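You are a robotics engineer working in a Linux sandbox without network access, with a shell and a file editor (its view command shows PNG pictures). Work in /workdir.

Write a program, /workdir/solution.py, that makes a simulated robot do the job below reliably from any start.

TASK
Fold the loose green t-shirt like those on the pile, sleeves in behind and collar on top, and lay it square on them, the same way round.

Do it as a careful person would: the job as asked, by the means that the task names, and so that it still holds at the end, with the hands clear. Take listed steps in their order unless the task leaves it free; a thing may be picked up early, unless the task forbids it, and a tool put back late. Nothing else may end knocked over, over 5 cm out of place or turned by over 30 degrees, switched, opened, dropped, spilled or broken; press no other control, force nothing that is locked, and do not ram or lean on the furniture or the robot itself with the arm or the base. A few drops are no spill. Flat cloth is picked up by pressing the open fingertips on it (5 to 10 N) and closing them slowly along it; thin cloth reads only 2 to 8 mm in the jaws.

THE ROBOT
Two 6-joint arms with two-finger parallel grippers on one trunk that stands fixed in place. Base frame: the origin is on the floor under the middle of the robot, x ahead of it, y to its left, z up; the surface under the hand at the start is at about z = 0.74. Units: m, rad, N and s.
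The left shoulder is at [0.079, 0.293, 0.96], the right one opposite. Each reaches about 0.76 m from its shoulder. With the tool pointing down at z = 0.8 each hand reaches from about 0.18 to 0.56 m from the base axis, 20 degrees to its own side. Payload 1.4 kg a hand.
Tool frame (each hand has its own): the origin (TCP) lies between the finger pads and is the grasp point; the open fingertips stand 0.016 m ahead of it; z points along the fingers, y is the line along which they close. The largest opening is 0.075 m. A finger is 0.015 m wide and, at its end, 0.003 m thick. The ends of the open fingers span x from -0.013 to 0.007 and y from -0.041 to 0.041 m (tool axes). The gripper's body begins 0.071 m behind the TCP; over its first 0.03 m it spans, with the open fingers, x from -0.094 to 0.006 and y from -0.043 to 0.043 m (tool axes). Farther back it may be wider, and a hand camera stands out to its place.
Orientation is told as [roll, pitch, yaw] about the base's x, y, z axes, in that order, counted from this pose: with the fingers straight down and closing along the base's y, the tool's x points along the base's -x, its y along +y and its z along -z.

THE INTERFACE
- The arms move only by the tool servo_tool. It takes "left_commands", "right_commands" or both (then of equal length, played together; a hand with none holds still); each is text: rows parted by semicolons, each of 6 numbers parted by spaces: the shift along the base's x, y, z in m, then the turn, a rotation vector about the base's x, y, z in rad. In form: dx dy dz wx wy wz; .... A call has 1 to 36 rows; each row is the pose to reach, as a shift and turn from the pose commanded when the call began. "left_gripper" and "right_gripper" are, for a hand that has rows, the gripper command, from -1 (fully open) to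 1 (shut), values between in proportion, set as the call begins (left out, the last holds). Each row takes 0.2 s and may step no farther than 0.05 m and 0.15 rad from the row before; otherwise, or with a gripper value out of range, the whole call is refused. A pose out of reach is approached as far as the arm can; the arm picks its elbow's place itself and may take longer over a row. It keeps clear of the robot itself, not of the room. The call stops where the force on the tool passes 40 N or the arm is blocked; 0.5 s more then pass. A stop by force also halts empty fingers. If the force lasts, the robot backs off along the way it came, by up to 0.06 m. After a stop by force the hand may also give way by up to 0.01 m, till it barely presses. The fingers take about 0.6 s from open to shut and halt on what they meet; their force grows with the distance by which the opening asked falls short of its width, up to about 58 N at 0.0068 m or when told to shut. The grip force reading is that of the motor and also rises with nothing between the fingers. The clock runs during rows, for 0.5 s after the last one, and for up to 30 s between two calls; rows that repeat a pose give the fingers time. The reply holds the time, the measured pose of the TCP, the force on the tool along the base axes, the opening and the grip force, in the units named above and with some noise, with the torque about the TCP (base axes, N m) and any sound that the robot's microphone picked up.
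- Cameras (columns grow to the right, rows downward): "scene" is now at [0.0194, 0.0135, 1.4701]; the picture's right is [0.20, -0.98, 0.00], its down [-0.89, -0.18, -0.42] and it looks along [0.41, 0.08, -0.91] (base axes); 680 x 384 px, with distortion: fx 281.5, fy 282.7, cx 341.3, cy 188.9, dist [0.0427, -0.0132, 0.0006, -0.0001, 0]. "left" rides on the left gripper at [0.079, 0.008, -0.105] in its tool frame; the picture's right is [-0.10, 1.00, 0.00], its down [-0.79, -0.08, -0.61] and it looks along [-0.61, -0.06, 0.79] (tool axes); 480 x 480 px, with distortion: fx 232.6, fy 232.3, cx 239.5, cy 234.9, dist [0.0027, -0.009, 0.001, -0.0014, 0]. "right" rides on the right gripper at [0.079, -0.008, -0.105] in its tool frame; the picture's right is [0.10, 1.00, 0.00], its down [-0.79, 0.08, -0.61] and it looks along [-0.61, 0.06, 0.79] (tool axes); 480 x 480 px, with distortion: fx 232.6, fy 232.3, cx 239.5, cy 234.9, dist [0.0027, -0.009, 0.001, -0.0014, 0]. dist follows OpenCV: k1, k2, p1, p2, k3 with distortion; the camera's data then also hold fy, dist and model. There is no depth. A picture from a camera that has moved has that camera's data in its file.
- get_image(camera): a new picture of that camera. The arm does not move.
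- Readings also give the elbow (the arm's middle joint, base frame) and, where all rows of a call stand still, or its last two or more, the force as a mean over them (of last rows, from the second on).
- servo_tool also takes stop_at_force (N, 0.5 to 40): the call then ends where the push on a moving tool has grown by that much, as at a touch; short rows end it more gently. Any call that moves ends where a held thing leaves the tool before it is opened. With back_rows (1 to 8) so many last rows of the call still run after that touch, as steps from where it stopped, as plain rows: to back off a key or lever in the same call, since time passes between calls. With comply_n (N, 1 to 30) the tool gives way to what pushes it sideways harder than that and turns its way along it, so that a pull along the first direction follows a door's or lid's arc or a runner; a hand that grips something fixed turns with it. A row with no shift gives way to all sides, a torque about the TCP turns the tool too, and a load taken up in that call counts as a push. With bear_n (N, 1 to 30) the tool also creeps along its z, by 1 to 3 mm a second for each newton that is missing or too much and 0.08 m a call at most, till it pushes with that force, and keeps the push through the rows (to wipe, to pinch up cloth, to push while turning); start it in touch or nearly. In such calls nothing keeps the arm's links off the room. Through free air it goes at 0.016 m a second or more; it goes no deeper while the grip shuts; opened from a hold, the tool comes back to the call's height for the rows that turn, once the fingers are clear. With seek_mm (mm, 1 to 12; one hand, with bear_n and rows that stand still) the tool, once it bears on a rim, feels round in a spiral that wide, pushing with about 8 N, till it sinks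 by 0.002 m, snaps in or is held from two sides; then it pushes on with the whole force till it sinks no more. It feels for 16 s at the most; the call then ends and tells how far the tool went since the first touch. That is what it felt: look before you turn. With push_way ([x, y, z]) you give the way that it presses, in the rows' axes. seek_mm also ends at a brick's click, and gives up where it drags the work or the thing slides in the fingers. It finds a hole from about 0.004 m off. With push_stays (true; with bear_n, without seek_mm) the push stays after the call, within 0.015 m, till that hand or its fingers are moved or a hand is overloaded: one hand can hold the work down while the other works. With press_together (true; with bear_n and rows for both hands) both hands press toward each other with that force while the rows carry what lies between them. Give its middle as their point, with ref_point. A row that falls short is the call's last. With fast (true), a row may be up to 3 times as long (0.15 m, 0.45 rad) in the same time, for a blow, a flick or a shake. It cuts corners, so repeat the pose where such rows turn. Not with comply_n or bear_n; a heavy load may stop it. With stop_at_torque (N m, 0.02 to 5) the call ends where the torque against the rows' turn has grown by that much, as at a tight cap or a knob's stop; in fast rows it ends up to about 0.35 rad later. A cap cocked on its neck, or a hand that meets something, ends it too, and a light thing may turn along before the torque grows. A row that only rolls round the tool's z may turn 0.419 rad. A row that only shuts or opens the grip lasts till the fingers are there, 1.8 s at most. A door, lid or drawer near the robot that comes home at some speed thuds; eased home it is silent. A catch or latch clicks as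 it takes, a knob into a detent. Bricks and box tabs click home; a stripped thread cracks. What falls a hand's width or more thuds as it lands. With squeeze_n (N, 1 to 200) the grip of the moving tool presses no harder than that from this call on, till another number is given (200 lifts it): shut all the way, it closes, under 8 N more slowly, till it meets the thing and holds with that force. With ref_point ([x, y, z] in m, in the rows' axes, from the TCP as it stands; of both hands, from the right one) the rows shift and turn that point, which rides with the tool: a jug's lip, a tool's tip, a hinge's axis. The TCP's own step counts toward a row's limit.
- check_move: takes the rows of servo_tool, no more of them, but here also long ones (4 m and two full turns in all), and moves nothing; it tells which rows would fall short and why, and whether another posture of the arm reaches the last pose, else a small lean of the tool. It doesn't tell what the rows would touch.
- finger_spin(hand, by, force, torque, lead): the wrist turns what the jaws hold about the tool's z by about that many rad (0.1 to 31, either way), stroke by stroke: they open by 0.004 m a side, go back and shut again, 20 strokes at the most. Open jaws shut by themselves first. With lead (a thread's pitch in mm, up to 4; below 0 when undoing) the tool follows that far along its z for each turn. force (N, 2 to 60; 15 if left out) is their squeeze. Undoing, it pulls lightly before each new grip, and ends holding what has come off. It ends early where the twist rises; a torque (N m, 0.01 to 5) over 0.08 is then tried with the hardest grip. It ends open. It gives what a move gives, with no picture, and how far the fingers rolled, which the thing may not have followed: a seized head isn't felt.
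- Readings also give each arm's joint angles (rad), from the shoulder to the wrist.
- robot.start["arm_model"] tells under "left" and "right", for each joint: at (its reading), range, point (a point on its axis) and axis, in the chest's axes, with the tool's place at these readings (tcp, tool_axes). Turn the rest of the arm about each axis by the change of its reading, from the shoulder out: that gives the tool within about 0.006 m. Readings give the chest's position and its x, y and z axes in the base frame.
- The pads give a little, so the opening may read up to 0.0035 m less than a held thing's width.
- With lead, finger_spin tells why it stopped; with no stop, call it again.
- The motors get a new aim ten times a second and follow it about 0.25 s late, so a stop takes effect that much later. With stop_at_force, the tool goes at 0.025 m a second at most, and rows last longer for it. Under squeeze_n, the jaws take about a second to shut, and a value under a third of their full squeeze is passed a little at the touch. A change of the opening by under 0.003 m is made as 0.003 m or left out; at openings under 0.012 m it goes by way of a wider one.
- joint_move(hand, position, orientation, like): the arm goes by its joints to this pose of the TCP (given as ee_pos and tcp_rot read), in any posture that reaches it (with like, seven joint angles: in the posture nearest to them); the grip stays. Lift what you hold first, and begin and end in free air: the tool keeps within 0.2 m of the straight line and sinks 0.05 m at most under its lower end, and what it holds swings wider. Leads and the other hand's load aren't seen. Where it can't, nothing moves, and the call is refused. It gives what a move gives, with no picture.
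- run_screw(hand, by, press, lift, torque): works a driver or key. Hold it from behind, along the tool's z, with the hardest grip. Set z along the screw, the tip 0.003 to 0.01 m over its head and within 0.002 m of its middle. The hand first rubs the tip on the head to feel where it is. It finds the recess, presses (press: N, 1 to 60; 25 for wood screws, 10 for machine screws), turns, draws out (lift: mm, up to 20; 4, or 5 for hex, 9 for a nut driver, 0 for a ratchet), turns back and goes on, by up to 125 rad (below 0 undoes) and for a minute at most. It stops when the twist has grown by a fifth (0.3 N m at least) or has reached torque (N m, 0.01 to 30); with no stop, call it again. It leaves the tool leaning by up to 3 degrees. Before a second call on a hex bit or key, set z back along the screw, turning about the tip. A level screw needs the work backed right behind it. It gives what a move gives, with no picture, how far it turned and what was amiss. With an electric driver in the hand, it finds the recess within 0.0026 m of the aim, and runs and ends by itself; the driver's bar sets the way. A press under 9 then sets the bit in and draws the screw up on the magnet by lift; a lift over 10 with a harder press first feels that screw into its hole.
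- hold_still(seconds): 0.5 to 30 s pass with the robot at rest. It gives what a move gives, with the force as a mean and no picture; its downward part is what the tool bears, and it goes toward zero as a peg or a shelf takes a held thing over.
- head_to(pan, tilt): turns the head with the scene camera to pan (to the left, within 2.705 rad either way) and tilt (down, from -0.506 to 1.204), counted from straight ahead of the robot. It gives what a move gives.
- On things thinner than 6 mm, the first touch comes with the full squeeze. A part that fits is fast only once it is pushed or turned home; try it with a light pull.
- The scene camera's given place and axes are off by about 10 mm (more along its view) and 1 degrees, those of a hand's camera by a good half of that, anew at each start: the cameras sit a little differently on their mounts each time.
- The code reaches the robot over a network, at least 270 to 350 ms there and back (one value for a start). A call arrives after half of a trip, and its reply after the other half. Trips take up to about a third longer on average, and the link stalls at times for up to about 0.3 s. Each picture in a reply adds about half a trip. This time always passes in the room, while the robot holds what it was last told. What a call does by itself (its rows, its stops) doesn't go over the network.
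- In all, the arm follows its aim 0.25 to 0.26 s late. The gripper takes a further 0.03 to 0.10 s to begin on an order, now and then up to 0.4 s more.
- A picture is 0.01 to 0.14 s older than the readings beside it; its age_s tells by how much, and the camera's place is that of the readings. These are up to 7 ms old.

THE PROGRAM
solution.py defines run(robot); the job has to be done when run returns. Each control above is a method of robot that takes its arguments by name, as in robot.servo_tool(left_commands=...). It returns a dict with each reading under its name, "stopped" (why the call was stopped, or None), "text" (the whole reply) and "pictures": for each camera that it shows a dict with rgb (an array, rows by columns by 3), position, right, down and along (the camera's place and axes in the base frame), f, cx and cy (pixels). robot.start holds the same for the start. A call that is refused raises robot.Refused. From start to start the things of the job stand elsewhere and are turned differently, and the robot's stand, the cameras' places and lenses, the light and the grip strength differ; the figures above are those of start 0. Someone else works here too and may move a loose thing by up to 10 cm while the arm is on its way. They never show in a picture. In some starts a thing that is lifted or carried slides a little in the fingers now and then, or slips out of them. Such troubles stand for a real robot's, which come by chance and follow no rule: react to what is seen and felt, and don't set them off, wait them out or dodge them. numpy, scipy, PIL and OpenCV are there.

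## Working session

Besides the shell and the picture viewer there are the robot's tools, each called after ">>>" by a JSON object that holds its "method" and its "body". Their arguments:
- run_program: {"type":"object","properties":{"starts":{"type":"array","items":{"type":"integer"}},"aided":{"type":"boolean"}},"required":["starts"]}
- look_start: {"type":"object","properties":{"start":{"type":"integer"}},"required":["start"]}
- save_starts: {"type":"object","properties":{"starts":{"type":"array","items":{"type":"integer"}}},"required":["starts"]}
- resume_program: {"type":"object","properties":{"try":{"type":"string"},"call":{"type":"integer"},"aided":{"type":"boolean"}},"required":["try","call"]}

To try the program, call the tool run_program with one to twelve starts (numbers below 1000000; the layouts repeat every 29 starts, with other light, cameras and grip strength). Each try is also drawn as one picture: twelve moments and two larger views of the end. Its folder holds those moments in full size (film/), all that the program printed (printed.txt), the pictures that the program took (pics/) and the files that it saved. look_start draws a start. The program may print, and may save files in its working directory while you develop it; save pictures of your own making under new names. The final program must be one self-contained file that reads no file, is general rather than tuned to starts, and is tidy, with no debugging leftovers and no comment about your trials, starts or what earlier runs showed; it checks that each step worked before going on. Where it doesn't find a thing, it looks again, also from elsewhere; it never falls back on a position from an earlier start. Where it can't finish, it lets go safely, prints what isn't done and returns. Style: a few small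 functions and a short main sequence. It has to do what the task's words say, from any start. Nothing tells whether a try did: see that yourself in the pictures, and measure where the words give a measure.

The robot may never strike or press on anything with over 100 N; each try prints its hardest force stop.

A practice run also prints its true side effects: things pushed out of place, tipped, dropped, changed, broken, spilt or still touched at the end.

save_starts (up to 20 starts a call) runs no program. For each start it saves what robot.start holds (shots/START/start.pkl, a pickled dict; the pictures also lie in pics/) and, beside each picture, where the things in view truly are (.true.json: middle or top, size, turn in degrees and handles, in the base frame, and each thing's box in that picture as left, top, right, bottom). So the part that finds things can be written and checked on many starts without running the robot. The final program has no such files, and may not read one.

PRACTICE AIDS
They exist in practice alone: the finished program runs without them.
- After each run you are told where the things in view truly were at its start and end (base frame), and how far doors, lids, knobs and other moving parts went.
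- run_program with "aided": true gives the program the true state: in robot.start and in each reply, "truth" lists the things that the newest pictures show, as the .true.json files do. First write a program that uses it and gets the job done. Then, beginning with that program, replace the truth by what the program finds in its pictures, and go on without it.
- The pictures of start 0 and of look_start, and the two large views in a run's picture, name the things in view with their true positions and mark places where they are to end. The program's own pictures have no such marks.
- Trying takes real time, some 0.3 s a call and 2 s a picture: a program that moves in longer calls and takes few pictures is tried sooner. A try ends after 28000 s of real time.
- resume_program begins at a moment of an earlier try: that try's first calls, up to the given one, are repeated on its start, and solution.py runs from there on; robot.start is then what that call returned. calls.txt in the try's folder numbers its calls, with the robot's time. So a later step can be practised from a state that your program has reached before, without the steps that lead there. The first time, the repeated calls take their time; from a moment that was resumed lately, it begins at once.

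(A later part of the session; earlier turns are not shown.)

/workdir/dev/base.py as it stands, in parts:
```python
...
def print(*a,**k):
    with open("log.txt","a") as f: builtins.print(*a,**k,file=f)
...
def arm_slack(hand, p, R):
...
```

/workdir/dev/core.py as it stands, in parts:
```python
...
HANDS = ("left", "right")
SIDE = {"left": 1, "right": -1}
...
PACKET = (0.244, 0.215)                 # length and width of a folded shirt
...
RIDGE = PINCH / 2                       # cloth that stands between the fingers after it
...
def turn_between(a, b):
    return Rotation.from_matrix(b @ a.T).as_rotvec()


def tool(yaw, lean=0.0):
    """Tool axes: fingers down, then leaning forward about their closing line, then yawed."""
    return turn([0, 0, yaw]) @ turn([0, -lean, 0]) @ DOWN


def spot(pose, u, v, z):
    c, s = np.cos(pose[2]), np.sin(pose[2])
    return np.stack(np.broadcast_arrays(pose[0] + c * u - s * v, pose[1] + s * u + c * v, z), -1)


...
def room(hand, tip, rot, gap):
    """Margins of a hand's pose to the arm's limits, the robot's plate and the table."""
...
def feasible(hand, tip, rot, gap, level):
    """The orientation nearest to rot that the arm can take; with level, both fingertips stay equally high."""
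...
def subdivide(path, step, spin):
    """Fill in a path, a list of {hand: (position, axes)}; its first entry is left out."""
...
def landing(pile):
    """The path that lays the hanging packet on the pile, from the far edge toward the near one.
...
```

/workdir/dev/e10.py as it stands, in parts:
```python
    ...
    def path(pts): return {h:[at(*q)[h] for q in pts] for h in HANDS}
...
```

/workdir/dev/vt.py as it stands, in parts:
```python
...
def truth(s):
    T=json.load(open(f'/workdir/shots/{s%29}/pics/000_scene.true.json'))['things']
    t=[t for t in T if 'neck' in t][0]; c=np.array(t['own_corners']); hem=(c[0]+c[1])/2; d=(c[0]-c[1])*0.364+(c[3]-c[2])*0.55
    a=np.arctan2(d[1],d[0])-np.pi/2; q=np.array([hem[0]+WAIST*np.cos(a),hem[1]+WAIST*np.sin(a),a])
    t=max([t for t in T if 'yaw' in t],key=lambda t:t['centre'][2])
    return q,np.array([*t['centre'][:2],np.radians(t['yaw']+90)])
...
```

```bash
cd /workdir; ls; ls dev runs; cat dev/core.py
```

```text
dev
pics
runs
shots
solution.py
start0
dev:
base.py
cal.py
col.py
core.py
e1.py
e10.py
e11.py
e12.py
e13.py
e2.py
e3.py
e4.py
e5.py
e6.py
e7.py
e8.py
e9.py
geo.py
ik.py
m.png
mont.py
mounts.pkl
pile.py
pile2.py
rect.py
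see.py
sheet.py
sheet0.png
sheet1.png
sheet2.png
sheet3.png
sheet4.png
t.py
top.py
vt.py

runs:
002_start1
004_start1
005_start1
006_start0
007_start0
008_start0
008_start1
009_start1
010_start0
010_start1
010_start2
010_start3
010_start4
010_start5
011_start3
012_start3
013_start3
014_start3
015_start0
015_start11
015_start12
015_start13
015_start14
015_start18
015_start19
015_start21
015_start26
015_start4
015_start6
015_start9
016_start3
"""Fold the loose t-shirt, sleeves behind and collar on top, and lay it square on the pile.

A pose on the table is (x, y, heading); the heading points from hem to collar. In a pose's own
axes, u runs toward the collar and v to the left. Hand positions are those of the fingertips.
"""
import cv2
import numpy as np
from scipy.optimize import least_squares
from scipy.spatial import cKDTree
from scipy.spatial.transform import Rotation

HANDS = ("left", "right")
SIDE = {"left": 1, "right": -1}
UP = np.array([0.0, 0.0, 1.0])
DOWN = np.diag([-1.0, 1.0, -1.0])       # tool axes with the fingers straight down
TIP = np.array([0.0, 0.0, 0.016])       # fingertips in the tool frame
TABLE, PILE_TOP = 0.74, 0.781
PLATE = (0.17, 0.44, 0.90)              # front, half width and top of the robot's plate, with a margin
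LOWEST = {"left": 0.768, "right": 0.805}  # for the hand's body and camera; the right one passes the pile

# Half outlines of the shirt, (u from the hem, v), and the outline of the pile as the head sees it.
COLLAR = [(0.4885, 0.068), (0.4995, 0.058), (0.4885, 0.035), (0.4835, 0)]
OPEN = [(0, 0), (0, 0.182), (0.2945, 0.182), (0.281, 0.219), (0.381, 0.281), (0.4505, 0.166)] + COLLAR
TUCKED = [(0, 0), (0, 0.1), (0.473, 0.1075)] + COLLAR
STACK = [(-0.129, 0), (-0.111, 0.102), (0, 0.105), (0.078, 0.109), (0.119, 0.079), (0.116, -0.03),
         (0.107, -0.097), (0.083, -0.117), (-0.02, -0.116), (-0.101, -0.106), (-0.121, -0.073)]
WAIST = 0.247                           # the cross fold, from the hem: the origin of the shirt's pose
PACKET = (0.244, 0.215)                 # length and width of a folded shirt
PINCH = 0.064                           # opening of the fingers for a pinch
RIDGE = PINCH / 2                       # cloth that stands between the fingers after it
HALF_GRIP = 0.082                       # the hands carry the packet this far from its middle


class Trouble(Exception):
    """A step did not work."""


# ---------------------------------------------------------------- geometry

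def turn(vector):
    return cv2.Rodrigues(np.asarray(vector, float))[0]


def turn_between(a, b):
    return Rotation.from_matrix(b @ a.T).as_rotvec()


def tool(yaw, lean=0.0):
    """Tool axes: fingers down, then leaning forward about their closing line, then yawed."""
    return turn([0, 0, yaw]) @ turn([0, -lean, 0]) @ DOWN


def spot(pose, u, v, z):
    c, s = np.cos(pose[2]), np.sin(pose[2])
    return np.stack(np.broadcast_arrays(pose[0] + c * u - s * v, pose[1] + s * u + c * v, z), -1)


def own_axes(pose, points):
    c, s = np.cos(pose[2]), np.sin(pose[2])
    return (points[:, :2] - pose[:2]) @ np.array([[c, -s], [s, c]])


def shoulder(hand):
    return np.array([0.06, 0.3 * SIDE[hand], 0.96])


def room(hand, tip, rot, gap):
    """Margins of a hand's pose to the arm's limits, the robot's plate and the table."""
    wrist = tip - rot @ [0.044, 0, 0.1824] - shoulder(hand)
    out = wrist * [1, 1, 0] / np.hypot(*wrist[:2])
    dip = np.arctan2(rot[2, 2], rot[:, 2] @ out)
    x, z = wrist @ out - 0.02 - 0.074 * np.cos(dip), wrist[2] - 0.074 * np.sin(dip)
    span = np.hypot(x, z)
    forearm = np.arctan2(z, x) - np.arccos(np.clip((span ** 2 - 0.0062) / (0.504 * span), -1, 1))
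    axis = np.sin(dip) * out - np.cos(dip) * UP
    spin = np.arctan2(axis @ rot[:, 1], axis @ rot[:, 0])
    parts = [(0, s * gap / 2, 0) for s in (1, -1)] + [(0, s * (gap / 2 + 0.036), -0.085) for s in (1, -1)]
    parts += [(-0.094, s * 0.043, -0.087) for s in (1, -1)] + [(0.079, s * 0.01, -0.121) for s in (1, -1)]
    parts = tip + np.array(parts) @ rot.T
    plate = (np.stack([parts[:, 0], abs(parts[:, 1]), parts[:, 2]], 1) - PLATE).max(1)
    return np.r_[0.509 - span, 0.1 * (1.47 - abs(forearm - dip - 0.243)), 0.1 * (1.97 - abs(spin)),
                 plate, parts[2:, 2] - LOWEST[hand]]


def feasible(hand, tip, rot, gap, level):
    """The orientation nearest to rot that the arm can take; with level, both fingertips stay equally high."""
    if room(hand, tip, rot, gap).min() >= 0:
        return rot
    axes = np.array([rot[:, 1], UP, np.cross(rot[:, 1], UP)])
    cost = np.array([1, 2, 12 if level else 1.5]) * 0.006

    def residual(w):
        return np.r_[cost * w, np.minimum(room(hand, tip, turn(w @ axes) @ rot, gap), 0)]
    return turn(least_squares(residual, np.zeros(3), method="lm", xtol=1e-3, ftol=1e-3).x @ axes) @ rot


def between(a, b, step, spin):
    """Poses (position, axes) from just after a up to b, at most step and spin apart."""
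    w = turn_between(a[1], b[1])
    n = int(max(np.linalg.norm(b[0] - a[0]) / step, np.linalg.norm(w) / spin) - 1e-6) + 1
    return n, lambda k: (a[0] + (b[0] - a[0]) * k, turn(w * k) @ a[1])


def subdivide(path, step, spin):
    """Fill in a path, a list of {hand: (position, axes)}; its first entry is left out."""
    out = []
    for a, b in zip(path, path[1:]):
        legs = {hand: between(a[hand], b[hand], step, spin) for hand in b}
        n = max(count for count, _ in legs.values())
        out += [{hand: at(k / n) for hand, (_, at) in legs.items()} for k in range(1, n + 1)]
    return out


# ---------------------------------------------------------------- arms

class Arms:
    def __init__(self, robot):
        self.robot, self.state = robot, dict(robot.start)
        self.gap = {hand: 0.075 for hand in HANDS}

    def pose(self, hand):
        rot = Rotation.from_euler("xyz", self.state[hand + "_tcp_rot"]).as_matrix() @ DOWN
        return self.state[hand + "_ee_pos"] + rot @ TIP, rot

    def here(self, hands=HANDS, rise=0.0):
        return {hand: (self.pose(hand)[0] + rise * UP, self.pose(hand)[1]) for hand in hands}

    def play(self, rows, gap=None, **options):
        """One call. A gap of -1 shuts the fingers hard."""
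        for hand in rows[0]:
            tip, rot = self.pose(hand)
            steps = [np.r_[p - r @ TIP - (tip - rot @ TIP), turn_between(rot, r)] for p, r in (row[hand] for row in rows)]
            options[hand + "_commands"] = ";".join(" ".join(f"{x:.5f}" for x in step) for step in steps)
            if gap is not None:
                options[hand + "_gripper"] = float(np.clip(1 - (gap + 0.002) / 0.03825, -1, 1))
                self.gap[hand] = max(gap, 0)
        reply = self.robot.servo_tool(**options)
        self.state.update(reply)
        if reply["stopped"]:
            raise Trouble(f"a move was stopped ({reply['stopped']})")
        if any(np.linalg.norm(self.pose(hand)[0] - tip) > 0.04 for hand, (tip, _) in rows[-1].items()):
            raise Trouble("a hand could not reach its place")

    def move(self, path, step=0.046, gap=None, hold=0, level=False, **options):
        """Follow a path, tilting each hand as far as its reach and the surroundings call for."""
        start = [self.here(path[0])]
        width = {hand: self.gap[hand] if gap is None else gap for hand in path[0]}
        rows = [{hand: (tip, feasible(hand, tip, rot, max(width[hand], 0.015), level)) for hand, (tip, rot) in row.items()}
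                for row in subdivide(start + path, step, 0.13)]
        rows = subdivide(start + rows + rows[-1:] * hold, 0.047, 0.145)
        for k in range(0, len(rows), 36):
            self.play(rows[k:k + 36], gap, **options)

    def press(self, hands, force):
        """Go down from just above the cloth till the fingertips bear on it."""
        for rows in (6, 2, 2):
            self.play([self.here(hands)] * rows, bear_n=force, push_way=[0, 0, -1])
            if all(self.state[hand + "_force"][2] > 0.6 * force for hand in hands):
                return

    def withdraw(self, wide=False):
        """Lift the hands and take them out of the head's view of the shirt, or with wide of the pile too."""
        rest = {"left": (np.array([0.27, 0.55, 0.92]), tool(0.8)), "right": (np.array([0.28, -0.33, 0.9]), tool(0.5))}
        if wide:
            rest["right"] = np.array([0.25, -0.62, 0.95]), tool(-0.8)
        lifted = {}
        for hand, (tip, rot) in self.here().items():
            toward = (shoulder(hand) - tip) * [0.03, 0.03, 0]
            lifted[hand] = tip + toward + UP * np.clip(0.87 - tip[2], 0, 0.07), rot
        self.move([lifted, rest])


# ---------------------------------------------------------------- vision

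class Shape:
    """A closed outline that runs from its near end up the left side, seen at height z."""

    def __init__(self, corners, z):
        corners = np.array(corners, float)
        points, normals = [], []
        for a, b in zip(corners, np.roll(corners, -1, 0)):
            length = np.linalg.norm(b - a)
            for k in np.arange(0.001, length, 0.002):
                points.append(a + (b - a) * k / length)
                normals.append(np.array([a[1] - b[1], b[0] - a[0]]) / length)
        self.z, self.corners, self.points, self.normals = z, corners, np.array(points), np.array(normals)
        self.tree = cKDTree(self.points)

    def at(self, pose, every=1):
        return spot(pose, *self.points[::every].T, self.z)[..., :2]

    def outside(self, pose, points):
        """How far each point lies outside of the outline (below 0: inside)."""
        own = own_axes(pose, points)
        distance, i = self.tree.query(own)
        across = ((own - self.points[i]) * self.normals[i]).sum(1)
        return np.where(distance < 0.004, across, np.sign(across) * distance)

    def search(self, points, guess, span, swing):
        """The pose within span and swing of the guess that puts most of the outline on the points."""
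        corner = guess[:2] - 0.75
        grid = np.ones((300, 300), np.uint8)
        grid[tuple(np.clip((points[:, :2] - corner) / 0.005, 0, 299).astype(int).T)] = 0
        near = np.exp(-(cv2.distanceTransform(grid, cv2.DIST_L2, 3) / 2) ** 2)
        shifts = np.arange(-span, span + 0.001, 0.01)
        cells = np.round(shifts / 0.005).astype(int)
        found = []
        for angle in np.arange(-swing, swing + 0.001, 0.04):
            i, j = ((self.at(guess + [0, 0, angle], 10) - corner) / 0.005).astype(int).T
            score = near[i + cells[:, None, None], j + cells[None, :, None]].mean(2)
            a, b = np.unravel_index(score.argmax(), score.shape)
            found.append((score[a, b], shifts[a], shifts[b], angle))
        return guess + max(found)[1:]

    def fit(self, points, guess, span=0.12, swing=0.4):
        """The best pose, and the share of the outline that was seen there."""
        pose = self.search(points, np.asarray(guess, float), span, swing)
        close = points[abs(self.outside(pose, points)) < 0.025]
        if len(close) < 20:
            return pose, 0.0
        pose = least_squares(lambda p: self.outside(p, close), pose, loss="cauchy", f_scale=0.004, max_nfev=15).x
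        return pose, np.mean(cKDTree(close[:, :2]).query(self.at(pose))[0] < 0.01)


def shirt_shape(left, right, z):
    return Shape([(u - WAIST, v) for u, v in left + [(u, -v) for u, v in right[-2:0:-1]]], z)


FLAT = shirt_shape(OPEN, OPEN, 0.743)
HALF_DONE = shirt_shape(TUCKED, OPEN, 0.744)
STRIP = shirt_shape(TUCKED, TUCKED, 0.747)
PILE = Shape(STACK, 0.76)


def green_edges(picture):
    """Viewing rays, in the camera's axes, of the outer edges of all green cloth in a picture."""
    rgb = cv2.GaussianBlur(picture["rgb"].astype(np.float32), (0, 0), 0.6)
    light = rgb.sum(2)
    rgb = cv2.resize(rgb / np.median(rgb[light > np.percentile(light, 75)], 0) + 0.02, None, fx=3, fy=3)
    green = (rgb[..., 0] < 0.83 * rgb[..., 1]) & (rgb[..., 2] < 0.95 * rgb[..., 1])
    green = cv2.morphologyEx(green.astype(np.uint8), cv2.MORPH_OPEN, np.ones((5, 5), np.uint8))
    contours = cv2.findContours(green, cv2.RETR_EXTERNAL, cv2.CHAIN_APPROX_NONE)[0]
    pixels = [c[::4] for c in contours if cv2.contourArea(c) > 2000]
    if not pixels:
        return np.zeros((0, 3))
    lens = np.array([[picture["f"], 0, picture["cx"]], [0, picture["fy"], picture["cy"]], [0, 0, 1]])
    rays = cv2.undistortPoints((np.vstack(pixels) - 1) / 3, lens, np.array(picture["dist"], float))[:, 0]
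    return np.c_[rays, np.ones(len(rays))]


class Eye:
    """The head's camera."""
    VIEWS = ((0.0, 1.1), (0.5, 1.15), (-0.7, 1.15), (-0.2, 0.85))

    def __init__(self, robot):
        self.robot, self.mount = robot, np.zeros(6)

    def look(self, view=None):
        if view:
            self.robot.head_to(pan=view[0], tilt=view[1])
        picture = self.robot.get_image(camera="scene")["pictures"]["scene"]
        self.view = picture, green_edges(picture)
        return self.view

    def edges(self, z, view=None, mount=None):
        """Where the edges in a view (else the last) lie, taken to be at height z."""
        picture, rays = view or self.view
        mount = self.mount if mount is None else mount
        axes = np.array([picture["right"], picture["down"], picture["along"]]).T
        origin, rays = picture["position"] + axes @ mount[:3], rays @ (axes @ turn(mount[3:])).T
        return origin + rays * (z - origin[2]) / np.minimum(rays[:, 2:], -0.01)

    def survey(self):
        """Find the flat shirt and the pile, and learn how the camera sits on its mount:
        the shirt has to come out in one and the same place from every turn of the head."""
        views = [self.look(view) for view in self.VIEWS[::-1]]
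        points = self.edges(FLAT.z)
        if not len(points):
            raise Trouble("no green shirt is in view")
        shirt, seen = FLAT.fit(points, np.r_[np.median(points[:, :2], 0), 0], 0.3, 1.5)
        views = [(p, rays[abs(FLAT.outside(shirt, self.edges(FLAT.z, (p, rays)))) < 0.05][::2]) for p, rays in views]

        def residual(x):
            edges = np.vstack([self.edges(FLAT.z, view, x[3:9]) for view in views])
            return np.r_[FLAT.outside(x, edges) - x[9], 0.01 * x[3:9]]
        x = np.r_[shirt, np.zeros(7)]
        for scale in (0.005, 0.001):
            x = least_squares(residual, x, loss="cauchy", f_scale=scale, max_nfev=12).x
        self.mount = x[3:9]
        shirt = self.find(FLAT, x[:3])
        points = self.edges(PILE.z)
        rest = points[(FLAT.outside(shirt, points) > 0.03) & (np.hypot(*points[:, :2].T) < 1)]
        if not len(rest):
            raise Trouble("no pile is in view")
        return shirt, self.find(PILE, np.r_[np.median(rest[:, :2], 0), 0], swing=1.2, fresh=False)

    def find(self, shape, guess, swing=0.4, fresh=True):
        """The pose of a shape near the guess; if too little of it shows, look again from elsewhere."""
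        for k, view in enumerate((None,) + self.VIEWS[::-1]):
            if fresh or k:
                self.look(view)
            pose, seen = shape.fit(self.edges(shape.z), guess, swing=swing)
            if seen > 0.55:
                return pose
        raise Trouble("the pile is not in view" if shape is PILE else "the shirt does not lie as it should")

    def moved(self, shape, pose):
        """Whether a shape, which the arms may partly hide, now lies elsewhere."""
        self.look()
        now, seen = shape.fit(self.edges(shape.z), pose, swing=0.3)
        return seen > 0.35 and np.linalg.norm(shape.at(now) - shape.at(pose), axis=1).max() > 0.018


# ---------------------------------------------------------------- steps

def hover(arms, eye, shape, pose, hands_at, gap):
    """Bring the hands over their places on the cloth; returns the pose that the cloth has then."""
    for _ in range(3):
        above = [{hand: (np.r_[tip[:2], z], rot) for hand, (tip, rot) in hands_at(pose).items()} for z in (0.83, 0.775)]
        arms.move(above, gap=gap, level=gap > 0)
        if not eye.moved(shape, pose):
            return pose
        arms.withdraw()
        pose = eye.find(shape, pose)
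    raise Trouble("the shirt does not stay in its place")


def slide(arms, eye, shape, pose, goal, places):
    """Turn and shift the shirt on the table under two fingertips; places: (u, v, tool yaw) of each hand."""
    def hands_at(pose, heights=dict.fromkeys(HANDS, TABLE + 0.01)):
        return {hand: (spot(pose, u, v, heights[hand]), tool(pose[2] + yaw)) for hand, (u, v, yaw) in places.items()}
    pose = hover(arms, eye, shape, pose, hands_at, 0.0)
    arms.move([hands_at(pose)])
    arms.press(HANDS, 4)
    heights = {hand: arms.pose(hand)[0][2] for hand in HANDS}
    path = [hands_at(pose + k * (goal - pose), heights) for k in np.linspace(0, 1, 13)[1:]]
    arms.move(path, step=0.03, hold=2, bear_n=4, push_way=[0, 0, -1])


def pinch(arms, grips, thickness):
    """Gather the cloth under each hand into a ridge, till every layer is between the fingers."""
    for attempt in range(3):
        if attempt:
            arms.move([{hand: (tip + 0.02 * UP, rot) for hand, (tip, rot) in grips.items()}], gap=0.074, level=True)
        arms.move([{hand: (tip + 0.006 * UP, rot) for hand, (tip, rot) in grips.items()}], level=True)
        arms.press(grips, 8)
        arms.play([arms.here(grips)], -1, bear_n=8, push_way=[0, 0, -1])
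        grips = {hand: grip for hand, grip in grips.items() if arms.state[hand + "_finger_gap"] < thickness}
        if not grips:
            return
    if any(arms.state[hand + "_finger_gap"] < thickness / 2 for hand in grips):
        raise Trouble("the fingers could not pinch the cloth")


def fold_side(arms, eye, shape, pose, side, end):
    """Lift the shirt by a fold line till that side hangs, and lay it down again so that the side goes under.
    The hands end by this much inward of where they pinched."""
    def hands_at(pose, inward=0.0, z=0.0):
        return {hand: (spot(pose, u - WAIST, side * (v - inward), TABLE + 0.003 + z), tool(pose[2]))
                for hand, (u, v) in (("left", (0.435, 0.1075)), ("right", (0.03, 0.105)))}
    pose = hover(arms, eye, shape, pose, hands_at, PINCH)
    pinch(arms, hands_at(pose), 0.0034)
    top, shift = 0.208 - RIDGE, end - RIDGE
    lift = [(RIDGE, 0.025), (0.08 + shift / 2, 0.11), (0.18 + shift, top)]
    lay = [(0.165 + shift, top - 0.035), (0.085 + shift, 0.08), (end + 0.025, 0.03), (end, 0.012)]
    arms.move([hands_at(pose, *point) for point in lift], step=0.03, hold=1)
    arms.move([hands_at(pose, *point) for point in lay], step=0.02)
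    arms.play([arms.here()], 0.025)
    arms.withdraw()


def carrying(pose, u, z):
    """The hands on the cross fold of a packet: the left one leans away to leave room for the right one."""
    return {hand: (spot(pose, u, SIDE[hand] * HALF_GRIP, z), tool(pose[2] - np.pi / 2, lean))
            for hand, lean in (("left", 0.6), ("right", -0.15))}


def landing(pile):
    """The path that lays the hanging packet on the pile, from the far edge toward the near one.
    Where the left arm cannot reach the far edge, the packet comes down turned and is drawn round a bend."""
    end, low, hang = RIDGE - PACKET[0] / 2, PILE_TOP + 0.022, PILE_TOP + 0.25 - RIDGE
    descent = [(0.11, hang + 0.03), (0.11, hang), (0.095, hang - 0.025), (0.0, PILE_TOP + 0.11), (-0.07, PILE_TOP + 0.045)]

    def overreach(row):
        offset = row["left"][0] - shoulder("left")
        return np.hypot(np.hypot(*offset[:2]) - 0.02, offset[2]) - 0.755

    def bent(angle):
        pivot = spot(pile, end, HALF_GRIP + 0.13, 0)
        return np.r_[spot(np.r_[pivot[:2], pile[2] + angle], -end, -HALF_GRIP - 0.13, 0)[:2], pile[2] + angle]
    last = carrying(pile, end, low)
    toward = (shoulder("left") - last["left"][0]) * [1, 1, 0]
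    pile = pile + toward / np.linalg.norm(toward) * max(overreach(last), 0)
    for bend in np.arange(0, 0.9, 0.04):
        path = [carrying(bent(bend), u, z) for u, z in descent]
        if max(map(overreach, path)) < 0:
            break
    return path + [carrying(bent(angle), end, low + 0.02 * angle) for angle in np.linspace(bend, 0, 1 + int(bend / 0.1 + 0.9))]


def fold_onto_pile(arms, eye, pose, pile):
    """Pick the strip up by its waist, so that it hangs doubled, and lay it on the pile; returns the pile's pose."""
    def hands_at(pose, z=TABLE + 0.005):
        return carrying(pose, 0, z)
    pose = hover(arms, eye, STRIP, pose, hands_at, PINCH)
    pinch(arms, hands_at(pose), 0.0052)
    arms.move([hands_at(pose, 1.04)], step=0.035)
    for _ in range(3):
        path = landing(pile)
        arms.move(path[:1], step=0.035, hold=2)
        if not eye.moved(PILE, pile):
            break
        pile = eye.find(PILE, pile, fresh=False)
    arms.move(path[1:], step=0.02, hold=2)
    arms.play([arms.here()], 0.025)
    return pile


def pat(arms, pile):
    """Press the folds of the packet flat with the right hand's open fingertips."""
    places = [(u, v, -np.pi / 2) for v, way in ((0.08, -1), (-0.08, 1)) for u in way * np.array([-0.055, 0.055])]
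    places = places[:2] + [(-0.098, 0.055, 0), (-0.098, -0.055, 0)] + places[2:] + [(0.03, 0, -np.pi / 2)]
    path = [{"right": (spot(pile, u, v, PILE_TOP + z), tool(pile[2] + yaw))}
            for u, v, yaw in places for z in (0.055, 0.007, 0.007, 0.055)]
    arms.move(path, gap=0.06)


def fold_and_stack(arms, eye):
    arms.withdraw(wide=True)
    shirt, pile = eye.survey()

    # With the collar to the left, each arm has one end of a side's fold line in reach.
    goal = np.array([0.47, np.clip(PILE.at(pile)[:, 1].max() + 0.33, 0.14, 0.18), 1.52])
    slide(arms, eye, FLAT, shirt, goal, {"left": (0.11, 0.225, 0), "right": (-0.21, -0.15, 0)})
    arms.withdraw()
    shirt = eye.find(FLAT, goal)
    fold_side(arms, eye, FLAT, shirt, 1, -0.03)
    shirt = eye.find(HALF_DONE, shirt)
    fold_side(arms, eye, HALF_DONE, shirt, -1, 0.01)
    shirt = eye.find(STRIP, shirt)

    # With the collar ahead again, the arms stand side by side for the cross fold.
    goal = np.array([0.46, 0.01, 0.2])
    slide(arms, eye, STRIP, shirt, goal, {"left": (0.13, 0.05, -1.0), "right": (-0.13, -0.05, -1.0)})
    arms.withdraw(wide=True)
    shirt, pile = eye.find(STRIP, goal), eye.find(PILE, pile, fresh=False)
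    pile = fold_onto_pile(arms, eye, shirt, pile)
    arms.withdraw(wide=True)
    eye.look()
    pat(arms, pile)
    arms.withdraw(wide=True)
    eye.look()


def run(robot):
    arms, eye = Arms(robot), Eye(robot)
    try:
        fold_and_stack(arms, eye)
    except (Trouble, robot.Refused) as trouble:
        print(f"The shirt is not folded on the pile: {trouble}.")
```

```bash
cd /workdir; cat dev/base.py; cat dev/e10.py; cat dev/vt.py
```

```text
import numpy as np, cv2, time, pickle
from scipy.spatial.transform import Rotation as Rot
HANDS=("left","right")
import builtins
def print(*a,**k):
    with open("log.txt","a") as f: builtins.print(*a,**k,file=f)
DOWN=np.diag([-1.0,1.0,-1.0])
UP=np.array([0,0,1.0])
TIP=np.array([0,0,0.016])
TABLE=0.74
def turn(v): return Rot.from_rotvec(v).as_matrix()
def rot(yaw=0.0,lean=0.0,roll=0.0):
    """yaw about z; lean about the closing axis (fingers forward); roll: fingers toward the left"""
    return turn([0,0,yaw])@turn([roll,0,0])@turn([0,-lean,0])@DOWN
def arm_slack(hand, p, R):
    side = 1 if hand == "left" else -1
    wrist = p - R @ [0.044, 0, 0.1824] - [0.06, 0.3 * side, 0.96]
    out = np.array([*wrist[:2], 0]) / np.hypot(*wrist[:2])
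    across = np.array([-out[1], out[0], 0])
    d = np.array([R[:, 2] @ out, R[2, 2]]); d /= np.linalg.norm(d)
    j4 = np.array([wrist @ out - 0.02, wrist[2]]) - 0.074 * d
    span = np.linalg.norm(j4)
    if span > 0.51: return 0.516 - span
    upper, fore = 0.264, 0.252
    fore_dir = np.arctan2(j4[1], j4[0]) - np.arccos(np.clip((span**2 + fore**2 - upper**2) / (2 * span * fore), -1, 1))
    pitch = fore_dir - np.arctan2(d[1], d[0]) - 0.243
    axis5 = np.cross(across, d[0] * out + [0, 0, d[1]])
    spin = np.arctan2(np.cross(axis5, R[:, 0]) @ R[:, 2], axis5 @ R[:, 0])
    return min(0.516 - span, 0.1 * (1.536 - abs(pitch)), 0.1 * (2.059 - abs(spin)))
def lean_for(h,p,yaw,lo=0.0,roll=0.0,margin=0.012):
    ls=np.arange(lo,1.3,0.02); sl=[arm_slack(h,p,rot(yaw,l,roll)) for l in ls]
    for l,s in zip(ls,sl):
        if s>=margin: return l
    print("!! out of reach",h,p,max(sl)); return ls[int(np.argmax(sl))]
def jaw(gap): return float(np.clip(1-2*(gap+0.002)/0.0765,-1,1))
class Bot:
    def __init__(s,robot):
        s.r=robot; s.last=robot.start; s.n=0
    def pose(s,h):
        R=Rot.from_euler("xyz",s.last[h+"_tcp_rot"]).as_matrix()@DOWN
        return np.array(s.last[h+"_ee_pos"])+R@TIP,R
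    def take(s,rep,tag="",goal={}):
        s.last={**s.last,**rep}; s.n+=1
        print(f"[{tag}] t={rep.get('time_s')} {rep.get('stopped') or ''}",end="")
        for h in goal:
            p,R=s.pose(h)
            print(" |",h[0],p.round(3),"e",((p-goal[h][0])*1000).round().astype(int),np.degrees(Rot.from_matrix(R@goal[h][1].T).as_rotvec()).round().astype(int),"F",rep[h+"_force"],"gap",rep[h+"_finger_gap"],end="")
        print()
        for l in rep["text"].split("\n"):
            if not l.startswith(("time_s","left_","right_","chest","head pan","left joints","right joints")): print("      >>",l)
        return rep
    def rows(s,h,poses):
        p0,R0=s.pose(h); p0=p0-R0@TIP
        return ";".join(" ".join(f"{v:.5f}" for v in [*(p-R@TIP-p0),*Rot.from_matrix(R@R0.T).as_rotvec()]) for p,R in poses)
    def move(s,paths,step=0.04,spin=0.13,grip=None,hold=0,tag="",**kw):
        hs=list(paths); cur={h:s.pose(h) for h in hs}; out={h:[] for h in hs}
        for i in range(len(paths[hs[0]])):
            n=1; seg={}
            for h in hs:
                p,R=paths[h][i]; p=cur[h][0] if p is None else np.array(p,float); R=cur[h][1] if R is None else R
                w=Rot.from_matrix(R@cur[h][1].T).as_rotvec(); seg[h]=(p,R,w)
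                n=max(n,int(np.ceil(max(np.linalg.norm(p-cur[h][0])/step,np.linalg.norm(w)/spin)-1e-6)))
            for h in hs:
                p,R,w=seg[h]
                out[h]+=[(cur[h][0]+(p-cur[h][0])*k/n,turn(w*k/n)@cur[h][1]) for k in range(1,n+1)]
                cur[h]=(p,R)
        for h in hs: out[h]+=[out[h][-1]]*hold
        for a in range(0,len(out[hs[0]]),36):
            args={h+"_commands":s.rows(h,out[h][a:a+36]) for h in hs}
            if grip is not None: args.update({h+"_gripper":grip for h in hs})
            rep=s.take(s.r.servo_tool(**args,**kw),tag,{h:out[h][a:a+36][-1] for h in hs})
            if rep["stopped"]: break
        return rep
    def still(s,hs,n=1,**kw): return s.move({h:[(None,None)] for h in hs},hold=n-1,**kw)
    def pic(s,*cams):
        for cam in cams:
            r=s.r.get_image(camera=cam); p=r["pictures"][cam]
        for t in r.get("truth",[]):
            if "neck" in t: s.truth=r["truth"]; print("   truth",{k:v for k,v in t.items() if k not in("name","corners")})
        return p
PARK={"left":[([0.25,0.55,0.97],rot(0.8))],"right":[([0.25,-0.6,0.97],rot(-0.8))]}
def which(robot): return IDS.get(tuple(robot.start["left_ee_pos"]),-1)
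IDS={(0.3486, 0.1844, 0.9528): 0, (0.3435, 0.2609, 0.9836): 1, (0.326, 0.2796, 0.9526): 2, (0.3074, 0.2465, 0.9525): 3, (0.3115, 0.1188, 0.9528): 4, (0.3294, 0.2203, 1.0072): 5, (0.3039, 0.1378, 1.0176): 6, (0.3533, 0.1776, 0.9526): 7, (0.3831, 0.2195, 0.9524): 8, (0.2953, 0.1531, 1.0129): 9, (0.3478, 0.1896, 0.9524): 10, (0.2831, 0.1764, 1.0275): 11, (0.342, 0.2852, 0.9819): 12, (0.2704, 0.0393, 0.9528): 13, (0.3264, 0.0708, 0.953): 14, (0.3485, 0.1852, 0.9526): 15, (0.3411, 0.1979, 0.9526): 16, (0.3576, 0.1674, 0.9527): 17, (0.3085, 0.1278, 0.9526): 18, (0.3151, 0.1133, 0.9524): 19, (0.317, 0.2345, 0.9887): 20, (0.3482, 0.2869, 0.9863): 21, (0.2961, 0.1538, 1.0042): 22, (0.3122, 0.1148, 0.9938): 23, (0.2838, 0.1757, 1.0113): 24, (0.2947, 0.1568, 0.9745): 25, (0.299, 0.148, 0.9758): 26, (0.3518, 0.1753, 0.9528): 27, (0.3545, 0.1768, 0.9525): 28}
class Abort(Exception): pass
def press(b,hs,force):
    for k in range(3):
        z={h:b.pose(h)[0][2] for h in hs}
        r=b.still(hs,6 if k==0 else 2,bear_n=force,push_way=[0,0,-1],tag="bear")
        if all(r[h+"_force"][2]>0.6*force for h in hs): return
def pinch(b,spots,gap=0.045,force=8,steps=(),need=0.0034):
    """spots: hand -> (p,R)"""
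    todo=dict(spots)
    for k in range(3):
        b.move({h:[(p+(0.05 if k==0 else 0.02)*UP,R),(p+0.006*UP,R)] for h,(p,R) in todo.items()},grip=jaw(gap+0.012*k),tag="above")
        press(b,list(todo),force)
        for g in steps: b.still(todo,1,bear_n=force,push_way=[0,0,-1],grip=jaw(g),tag="close")
        r=b.still(todo,1,bear_n=force,push_way=[0,0,-1],grip=1,tag="shut")
        todo={h:s for h,s in todo.items() if r[h+"_finger_gap"]<need}
        if not todo: return
        b.pic(*todo)
    raise Abort
def slide(b,hem,u,C1,a1):
    C0=hem+0.245*u; a0=np.arctan2(u[1],u[0])
    loc={"left":(0.11,0.225),"right":(-0.21,-0.15)}
    def at(h,s,dz=0):
        a=a0+(a1-a0)*s; uu,vv=axes(a); p=C0+(C1-C0)*s+loc[h][0]*uu+loc[h][1]*vv+dz*UP
        return eased(h,p,rot(a))
    b.move({h:[at(h,0,0.07),at(h,0,0.006)] for h in HANDS},grip=jaw(0.0),tag="above")
    press(b,HANDS,4)
    dz={h:b.pose(h)[0][2]-at(h,0)[0][2] for h in HANDS}
    b.move({h:[at(h,s,dz[h]) for s in np.linspace(0,1,13)[1:]] for h in HANDS},step=0.03,spin=0.14,bear_n=4,push_way=[0,0,-1],tag="slide")
    b.move({h:[at(h,1,0.06)] for h in HANDS},tag="up")
def frame(truth):
    t=[t for t in truth if "neck" in t][0]
    c=np.array(t["own_corners"]); hem=(c[0]+c[1])/2; u=np.array(t["neck"])-hem; u[2]=0; u/=np.linalg.norm(u); hem[2]=TABLE+0.003
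    return hem,u,np.cross(UP,u)
def axes(a): return np.array([np.cos(a),np.sin(a),0]),np.array([-np.sin(a),np.cos(a),0])
def eased(h,p,R,margin=0.012):
    out=p-[0.06,0.3 if h=="left" else -0.3,0]; ax=np.cross(out,UP); ax/=np.linalg.norm(ax)
    for a in np.arange(0,1.4,0.02):
        if arm_slack(h,p,turn(ax*a)@R)>=margin: return p,turn(ax*a)@R
    print("!! out of reach",h,p); return p,R
def slide2(b,C0,a0,C1,a1,loc,force=4):
    def at(h,s,dz=0):
        a=a0+(a1-a0)*s; uu,vv=axes(a); p=C0+(C1-C0)*s+loc[h][0]*uu+loc[h][1]*vv+dz*UP
        return eased(h,p,rot(a+loc[h][2]))
    b.move({h:[at(h,0,0.07),at(h,0,0.008)] for h in HANDS},grip=jaw(0.0),tag="above")
    press(b,HANDS,force)
    dz={h:b.pose(h)[0][2]-at(h,0)[0][2] for h in HANDS}
    b.move({h:[at(h,s,dz[h]) for s in np.linspace(0,1,9)[1:]] for h in HANDS},step=0.025,spin=0.14,bear_n=force,push_way=[0,0,-1],tag="slide")
    b.move({h:[at(h,1,0.06)] for h in HANDS},tag="up")
def half_fold(b,C,a,P,ap,gap=0.06,force=8):
    u,v=axes(a); G=0.08; ridge=gap/2
    side={"left":1,"right":-1}
    R0={"left":rot(a-np.pi/2,0.6),"right":rot(a-np.pi/2,-0.15)}
    pinch(b,{h:eased(h,C+side[h]*G*v,R0[h],0.003) for h in HANDS},gap=gap,force=force)
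    def at(M,ang,z):
        uu,vv=axes(ang); out={}
        for h in HANDS:
            p=M+side[h]*G*vv; p[2]=z
            out[h]=eased(h,p,turn([0,0,ang-a])@R0[h],0.008)
        return out
    def path(pts): return {h:[at(*q)[h] for q in pts] for h in HANDS}
    r=b.move(path([(C,a,0.77),(C,a,0.88),(C,a,1.0),(C,a,1.06)]),step=0.03,hold=1,tag="lift")
    b.pic("scene")
    if r["stopped"]: raise Abort
    up,vp=axes(ap); top=0.785; L=0.25-ridge
    M=lambda s: P+up*s
    b.move(path([(C+(M(0.10)-C)*k,a+(ap-a)*k,1.06) for k in (0.33,0.66,1)]),step=0.03,hold=2,tag="carry")
    b.pic("scene")
    b.move(path([(M(0.10),ap,top+L-0.005),(M(0.085),ap,top+L-0.03),(M(0.0),ap,top+0.11),(M(-0.07),ap,top+0.045),(M(-0.122+ridge),ap,top+0.018)]),step=0.02,hold=1,tag="lay")
    b.pic("scene")
    b.still(HANDS,1,grip=jaw(0.03),tag="open")
    b.move({h:[(b.pose(h)[0]+0.08*UP,None)] for h in HANDS},tag="up")
def run(robot):
    b=Bot(robot)
    C=np.array([0.42,0.125,0.745]); a=np.radians(83)
    C1=np.array([0.43,-0.01,0.745])
    slide2(b,C,a,C1,np.radians(22),{"left":(0.13,0.05,-1.2),"right":(-0.13,-0.05,-1.2)})
    b.move({"left":[([0.33,0.38,0.88],rot(-0.9))],"right":[([0.3,-0.38,0.9],rot(-0.9))]},step=0.048)
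    p=b.pic("scene")
    C,a=strip_pose(p,C1,np.radians(25))
    neck=np.array([t for t in b.truth if "neck" in t][0]["neck"]); off=neck-(C+0.242*axes(a)[0]); off[2]=0; print("off",off)
    C=C+axes(a)[0]*(off@axes(a)[0]); C[2]=0.745
    try: half_fold(b,C,a,np.array([0.418,-0.345,0.78]),np.radians(1))
    except Abort: print("ABORT")
    b.move({"left":[([0.3,0.1,0.95],rot(-0.9))],"right":[([0.25,-0.62,0.95],rot(-1.2))]},step=0.048)
    b.pic("scene")
import sys,glob,json,time; sys.path.insert(0,'/workdir/dev')
from core import *
from rect import loadpic
def truth(s):
    T=json.load(open(f'/workdir/shots/{s%29}/pics/000_scene.true.json'))['things']
    t=[t for t in T if 'neck' in t][0]; c=np.array(t['own_corners']); hem=(c[0]+c[1])/2; d=(c[0]-c[1])*0.364+(c[3]-c[2])*0.55
    a=np.arctan2(d[1],d[0])-np.pi/2; q=np.array([hem[0]+WAIST*np.cos(a),hem[1]+WAIST*np.sin(a),a])
    t=max([t for t in T if 'yaw' in t],key=lambda t:t['centre'][2])
    return q,np.array([*t['centre'][:2],np.radians(t['yaw']+90)])
class Fake:
    def __init__(s,fs): s.fs=list(fs)
    def head_to(s,**k): pass
    def get_image(s,camera):
        if s.fs: s.p=loadpic(s.fs.pop(0))
        return {"pictures":{"scene":s.p}}
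if __name__=='__main__':
  for s in (0,4,6,9,11,12,13,14,18,19,21,26):
    e=Eye(Fake([f'/workdir/runs/015_start{s}/pics/00{k}_scene.png' for k in (9,7,3,5)])); t=time.time()
    sh,pl=e.survey(); t=time.time()-t; q,qp=truth(s); f=lambda d:(d*[1000,1000,57.3]).round(1)
    t1=time.time(); r=PILE.fit(e.edges(PILE.z),pl); r2=FLAT.fit(e.edges(FLAT.z),sh)
    print(s,f(sh-q),f(pl-qp),round(r[1],2),round(r2[1],2),round(t,2),round(time.time()-t1,2))
```

```bash
cd /workdir; cat > dev/kt.py <<'E'
import sys; sys.path.insert(0,'/workdir/dev')
from core import *
import base, vt, time
rng=np.random.default_rng(0)
bad=0;n=0
for k in range(3000):
    h=HANDS[k%2]; p=np.array([rng.uniform(.2,.65),rng.uniform(-.1,.6)*SIDE[h],rng.uniform(.75,1.05)])
    R=tool(rng.uniform(-2.5,2.5),rng.uniform(-.3,1))
    a=base.arm_slack(h,p,R); r=room(h,p,R,0.03)
    b=min(r[0]+0.007,r[1]+0.0066,r[2]+0.0089)
    if r[0]>0:
        n+=1
        if abs(a-b)>0.003: 
            bad+=1
            if bad<6: print(h,p,a,r[:3])
print(bad,n)
for s in range(29):
    q,qp=vt.truth(s); t=time.time(); path=landing(qp)
    ang=[np.degrees(np.arctan2(*(r['left'][0]-r['right'][0])[[1,0]])-np.pi/2-qp[2]) for r in path]
    end=(path[-1]['left'][0]+path[-1]['right'][0])/2-spot(qp,RIDGE-PACKET[0]/2,0,0)
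    rows=subdivide(path,0.02,0.13); m={h:[] for h in HANDS}; dv={h:[] for h in HANDS}
    for r in rows:
        for h in HANDS:
            R=feasible(h,*r[h],0.015,False); m[h].append(room(h,r[h][0],R,0.015).min()); dv[h].append(np.degrees(np.linalg.norm(turn_between(R,r[h][1]))))
    print(s,qp[:2].round(3),round(np.degrees(qp[2])),'bend',round(ang[0]),'short',(end[:2]*1000).round(),'min',[round(min(m[h])*1000,1) for h in HANDS],'dev',[round(max(dv[h])) for h in HANDS],round(time.time()-t,2))
E
python3 dev/kt.py
```

```text
0 1949
0 [ 0.274 -0.411] 4 bend 0 short [0. 0.] min [np.float64(-0.8), np.float64(-0.1)] dev [32, 14] 0.15
1 [ 0.444 -0.317] -4 bend 0 short [0. 0.] min [np.float64(-0.3), np.float64(-0.1)] dev [50, 19] 0.17
2 [ 0.428 -0.303] 13 bend 0 short [0. 0.] min [np.float64(-0.1), np.float64(-0.1)] dev [29, 23] 0.18
3 [ 0.418 -0.345] 1 bend 0 short [0. 0.] min [np.float64(-0.2), np.float64(-0.1)] dev [45, 20] 0.19
4 [ 0.427 -0.472] 21 bend 5 short [-4. 11.] min [np.float64(-2.3), np.float64(-0.1)] dev [50, 39] 0.31
5 [ 0.416 -0.337] 13 bend 0 short [0. 0.] min [np.float64(-0.1), np.float64(-0.1)] dev [32, 23] 0.2
6 [ 0.365 -0.396] 30 bend 0 short [0. 0.] min [np.float64(-0.1), np.float64(-0.1)] dev [25, 24] 0.2
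7 [ 0.423 -0.335] 13 bend 0 short [0. 0.] min [np.float64(-0.1), np.float64(-0.1)] dev [33, 24] 0.2
8 [ 0.398 -0.412] 30 bend 0 short [0. 0.] min [np.float64(-0.1), np.float64(-0.1)] dev [32, 29] 0.26
9 [ 0.316 -0.299] -5 bend 0 short [0. 0.] min [np.float64(-0.1), np.float64(-0.1)] dev [25, 7] 0.08
10 [ 0.402 -0.302] 6 bend 0 short [0. 0.] min [np.float64(-0.1), np.float64(-0.1)] dev [30, 17] 0.14
11 [ 0.328 -0.374] 34 bend 0 short [0. 0.] min [np.float64(-0.9), np.float64(-0.1)] dev [32, 19] 0.18
12 [ 0.464 -0.288] -17 bend 0 short [0. 0.] min [np.float64(-0.6), np.float64(-0.1)] dev [61, 15] 0.17
13 [ 0.288 -0.448] 0 bend 0 short [0. 0.] min [np.float64(-0.2), np.float64(-0.1)] dev [47, 17] 0.14
14 [ 0.36  -0.545] -11 bend 50 short [-6. 21.] min [np.float64(-10.2), np.float64(-0.1)] dev [59, 51] 0.83
15 [ 0.395 -0.311] -17 bend 0 short [0. 0.] min [np.float64(-0.3), np.float64(-0.1)] dev [51, 104] 0.1
16 [ 0.424 -0.391] -9 bend 18 short [0. 0.] min [np.float64(-0.5), np.float64(-0.3)] dev [59, 37] 0.3
17 [ 0.4   -0.306] -7 bend 0 short [0. 0.] min [np.float64(-0.2), np.float64(-0.1)] dev [42, 13] 0.11
18 [ 0.295 -0.428] 22 bend 0 short [ 0. -0.] min [np.float64(-0.8), np.float64(-0.1)] dev [42, 18] 0.17
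19 [ 0.378 -0.414] -21 bend 39 short [0. 0.] min [np.float64(-0.4), np.float64(-0.3)] dev [55, 44] 0.48
20 [ 0.472 -0.345] -4 bend 7 short [0. 0.] min [np.float64(-0.6), np.float64(-0.2)] dev [60, 33] 0.24
21 [ 0.309 -0.29 ] 9 bend 0 short [0. 0.] min [np.float64(-0.2), np.float64(-0.1)] dev [13, 10] 0.08
22 [ 0.355 -0.37 ] 10 bend 0 short [0. 0.] min [np.float64(-0.1), np.float64(-0.1)] dev [31, 18] 0.15
23 [ 0.46  -0.434] 10 bend 14 short [0. 0.] min [np.float64(-0.4), np.float64(-0.1)] dev [55, 46] 0.47
24 [ 0.411 -0.358] -1 bend 0 short [0. 0.] min [np.float64(-0.2), np.float64(-0.1)] dev [49, 19] 0.19
25 [ 0.317 -0.401] -5 bend 0 short [0. 0.] min [np.float64(-0.2), np.float64(-0.1)] dev [45, 14] 0.06
26 [ 0.311 -0.365] 19 bend 0 short [-0.  0.] min [np.float64(-0.3), np.float64(-0.1)] dev [20, 15] 0.07
27 [ 0.358 -0.348] -12 bend 0 short [0. 0.] min [np.float64(-0.2), np.float64(-0.1)] dev [47, 11] 0.05
28 [ 0.405 -0.43 ] 21 bend 0 short [0. 0.] min [np.float64(-0.2), np.float64(-0.1)] dev [43, 31] 0.23
```

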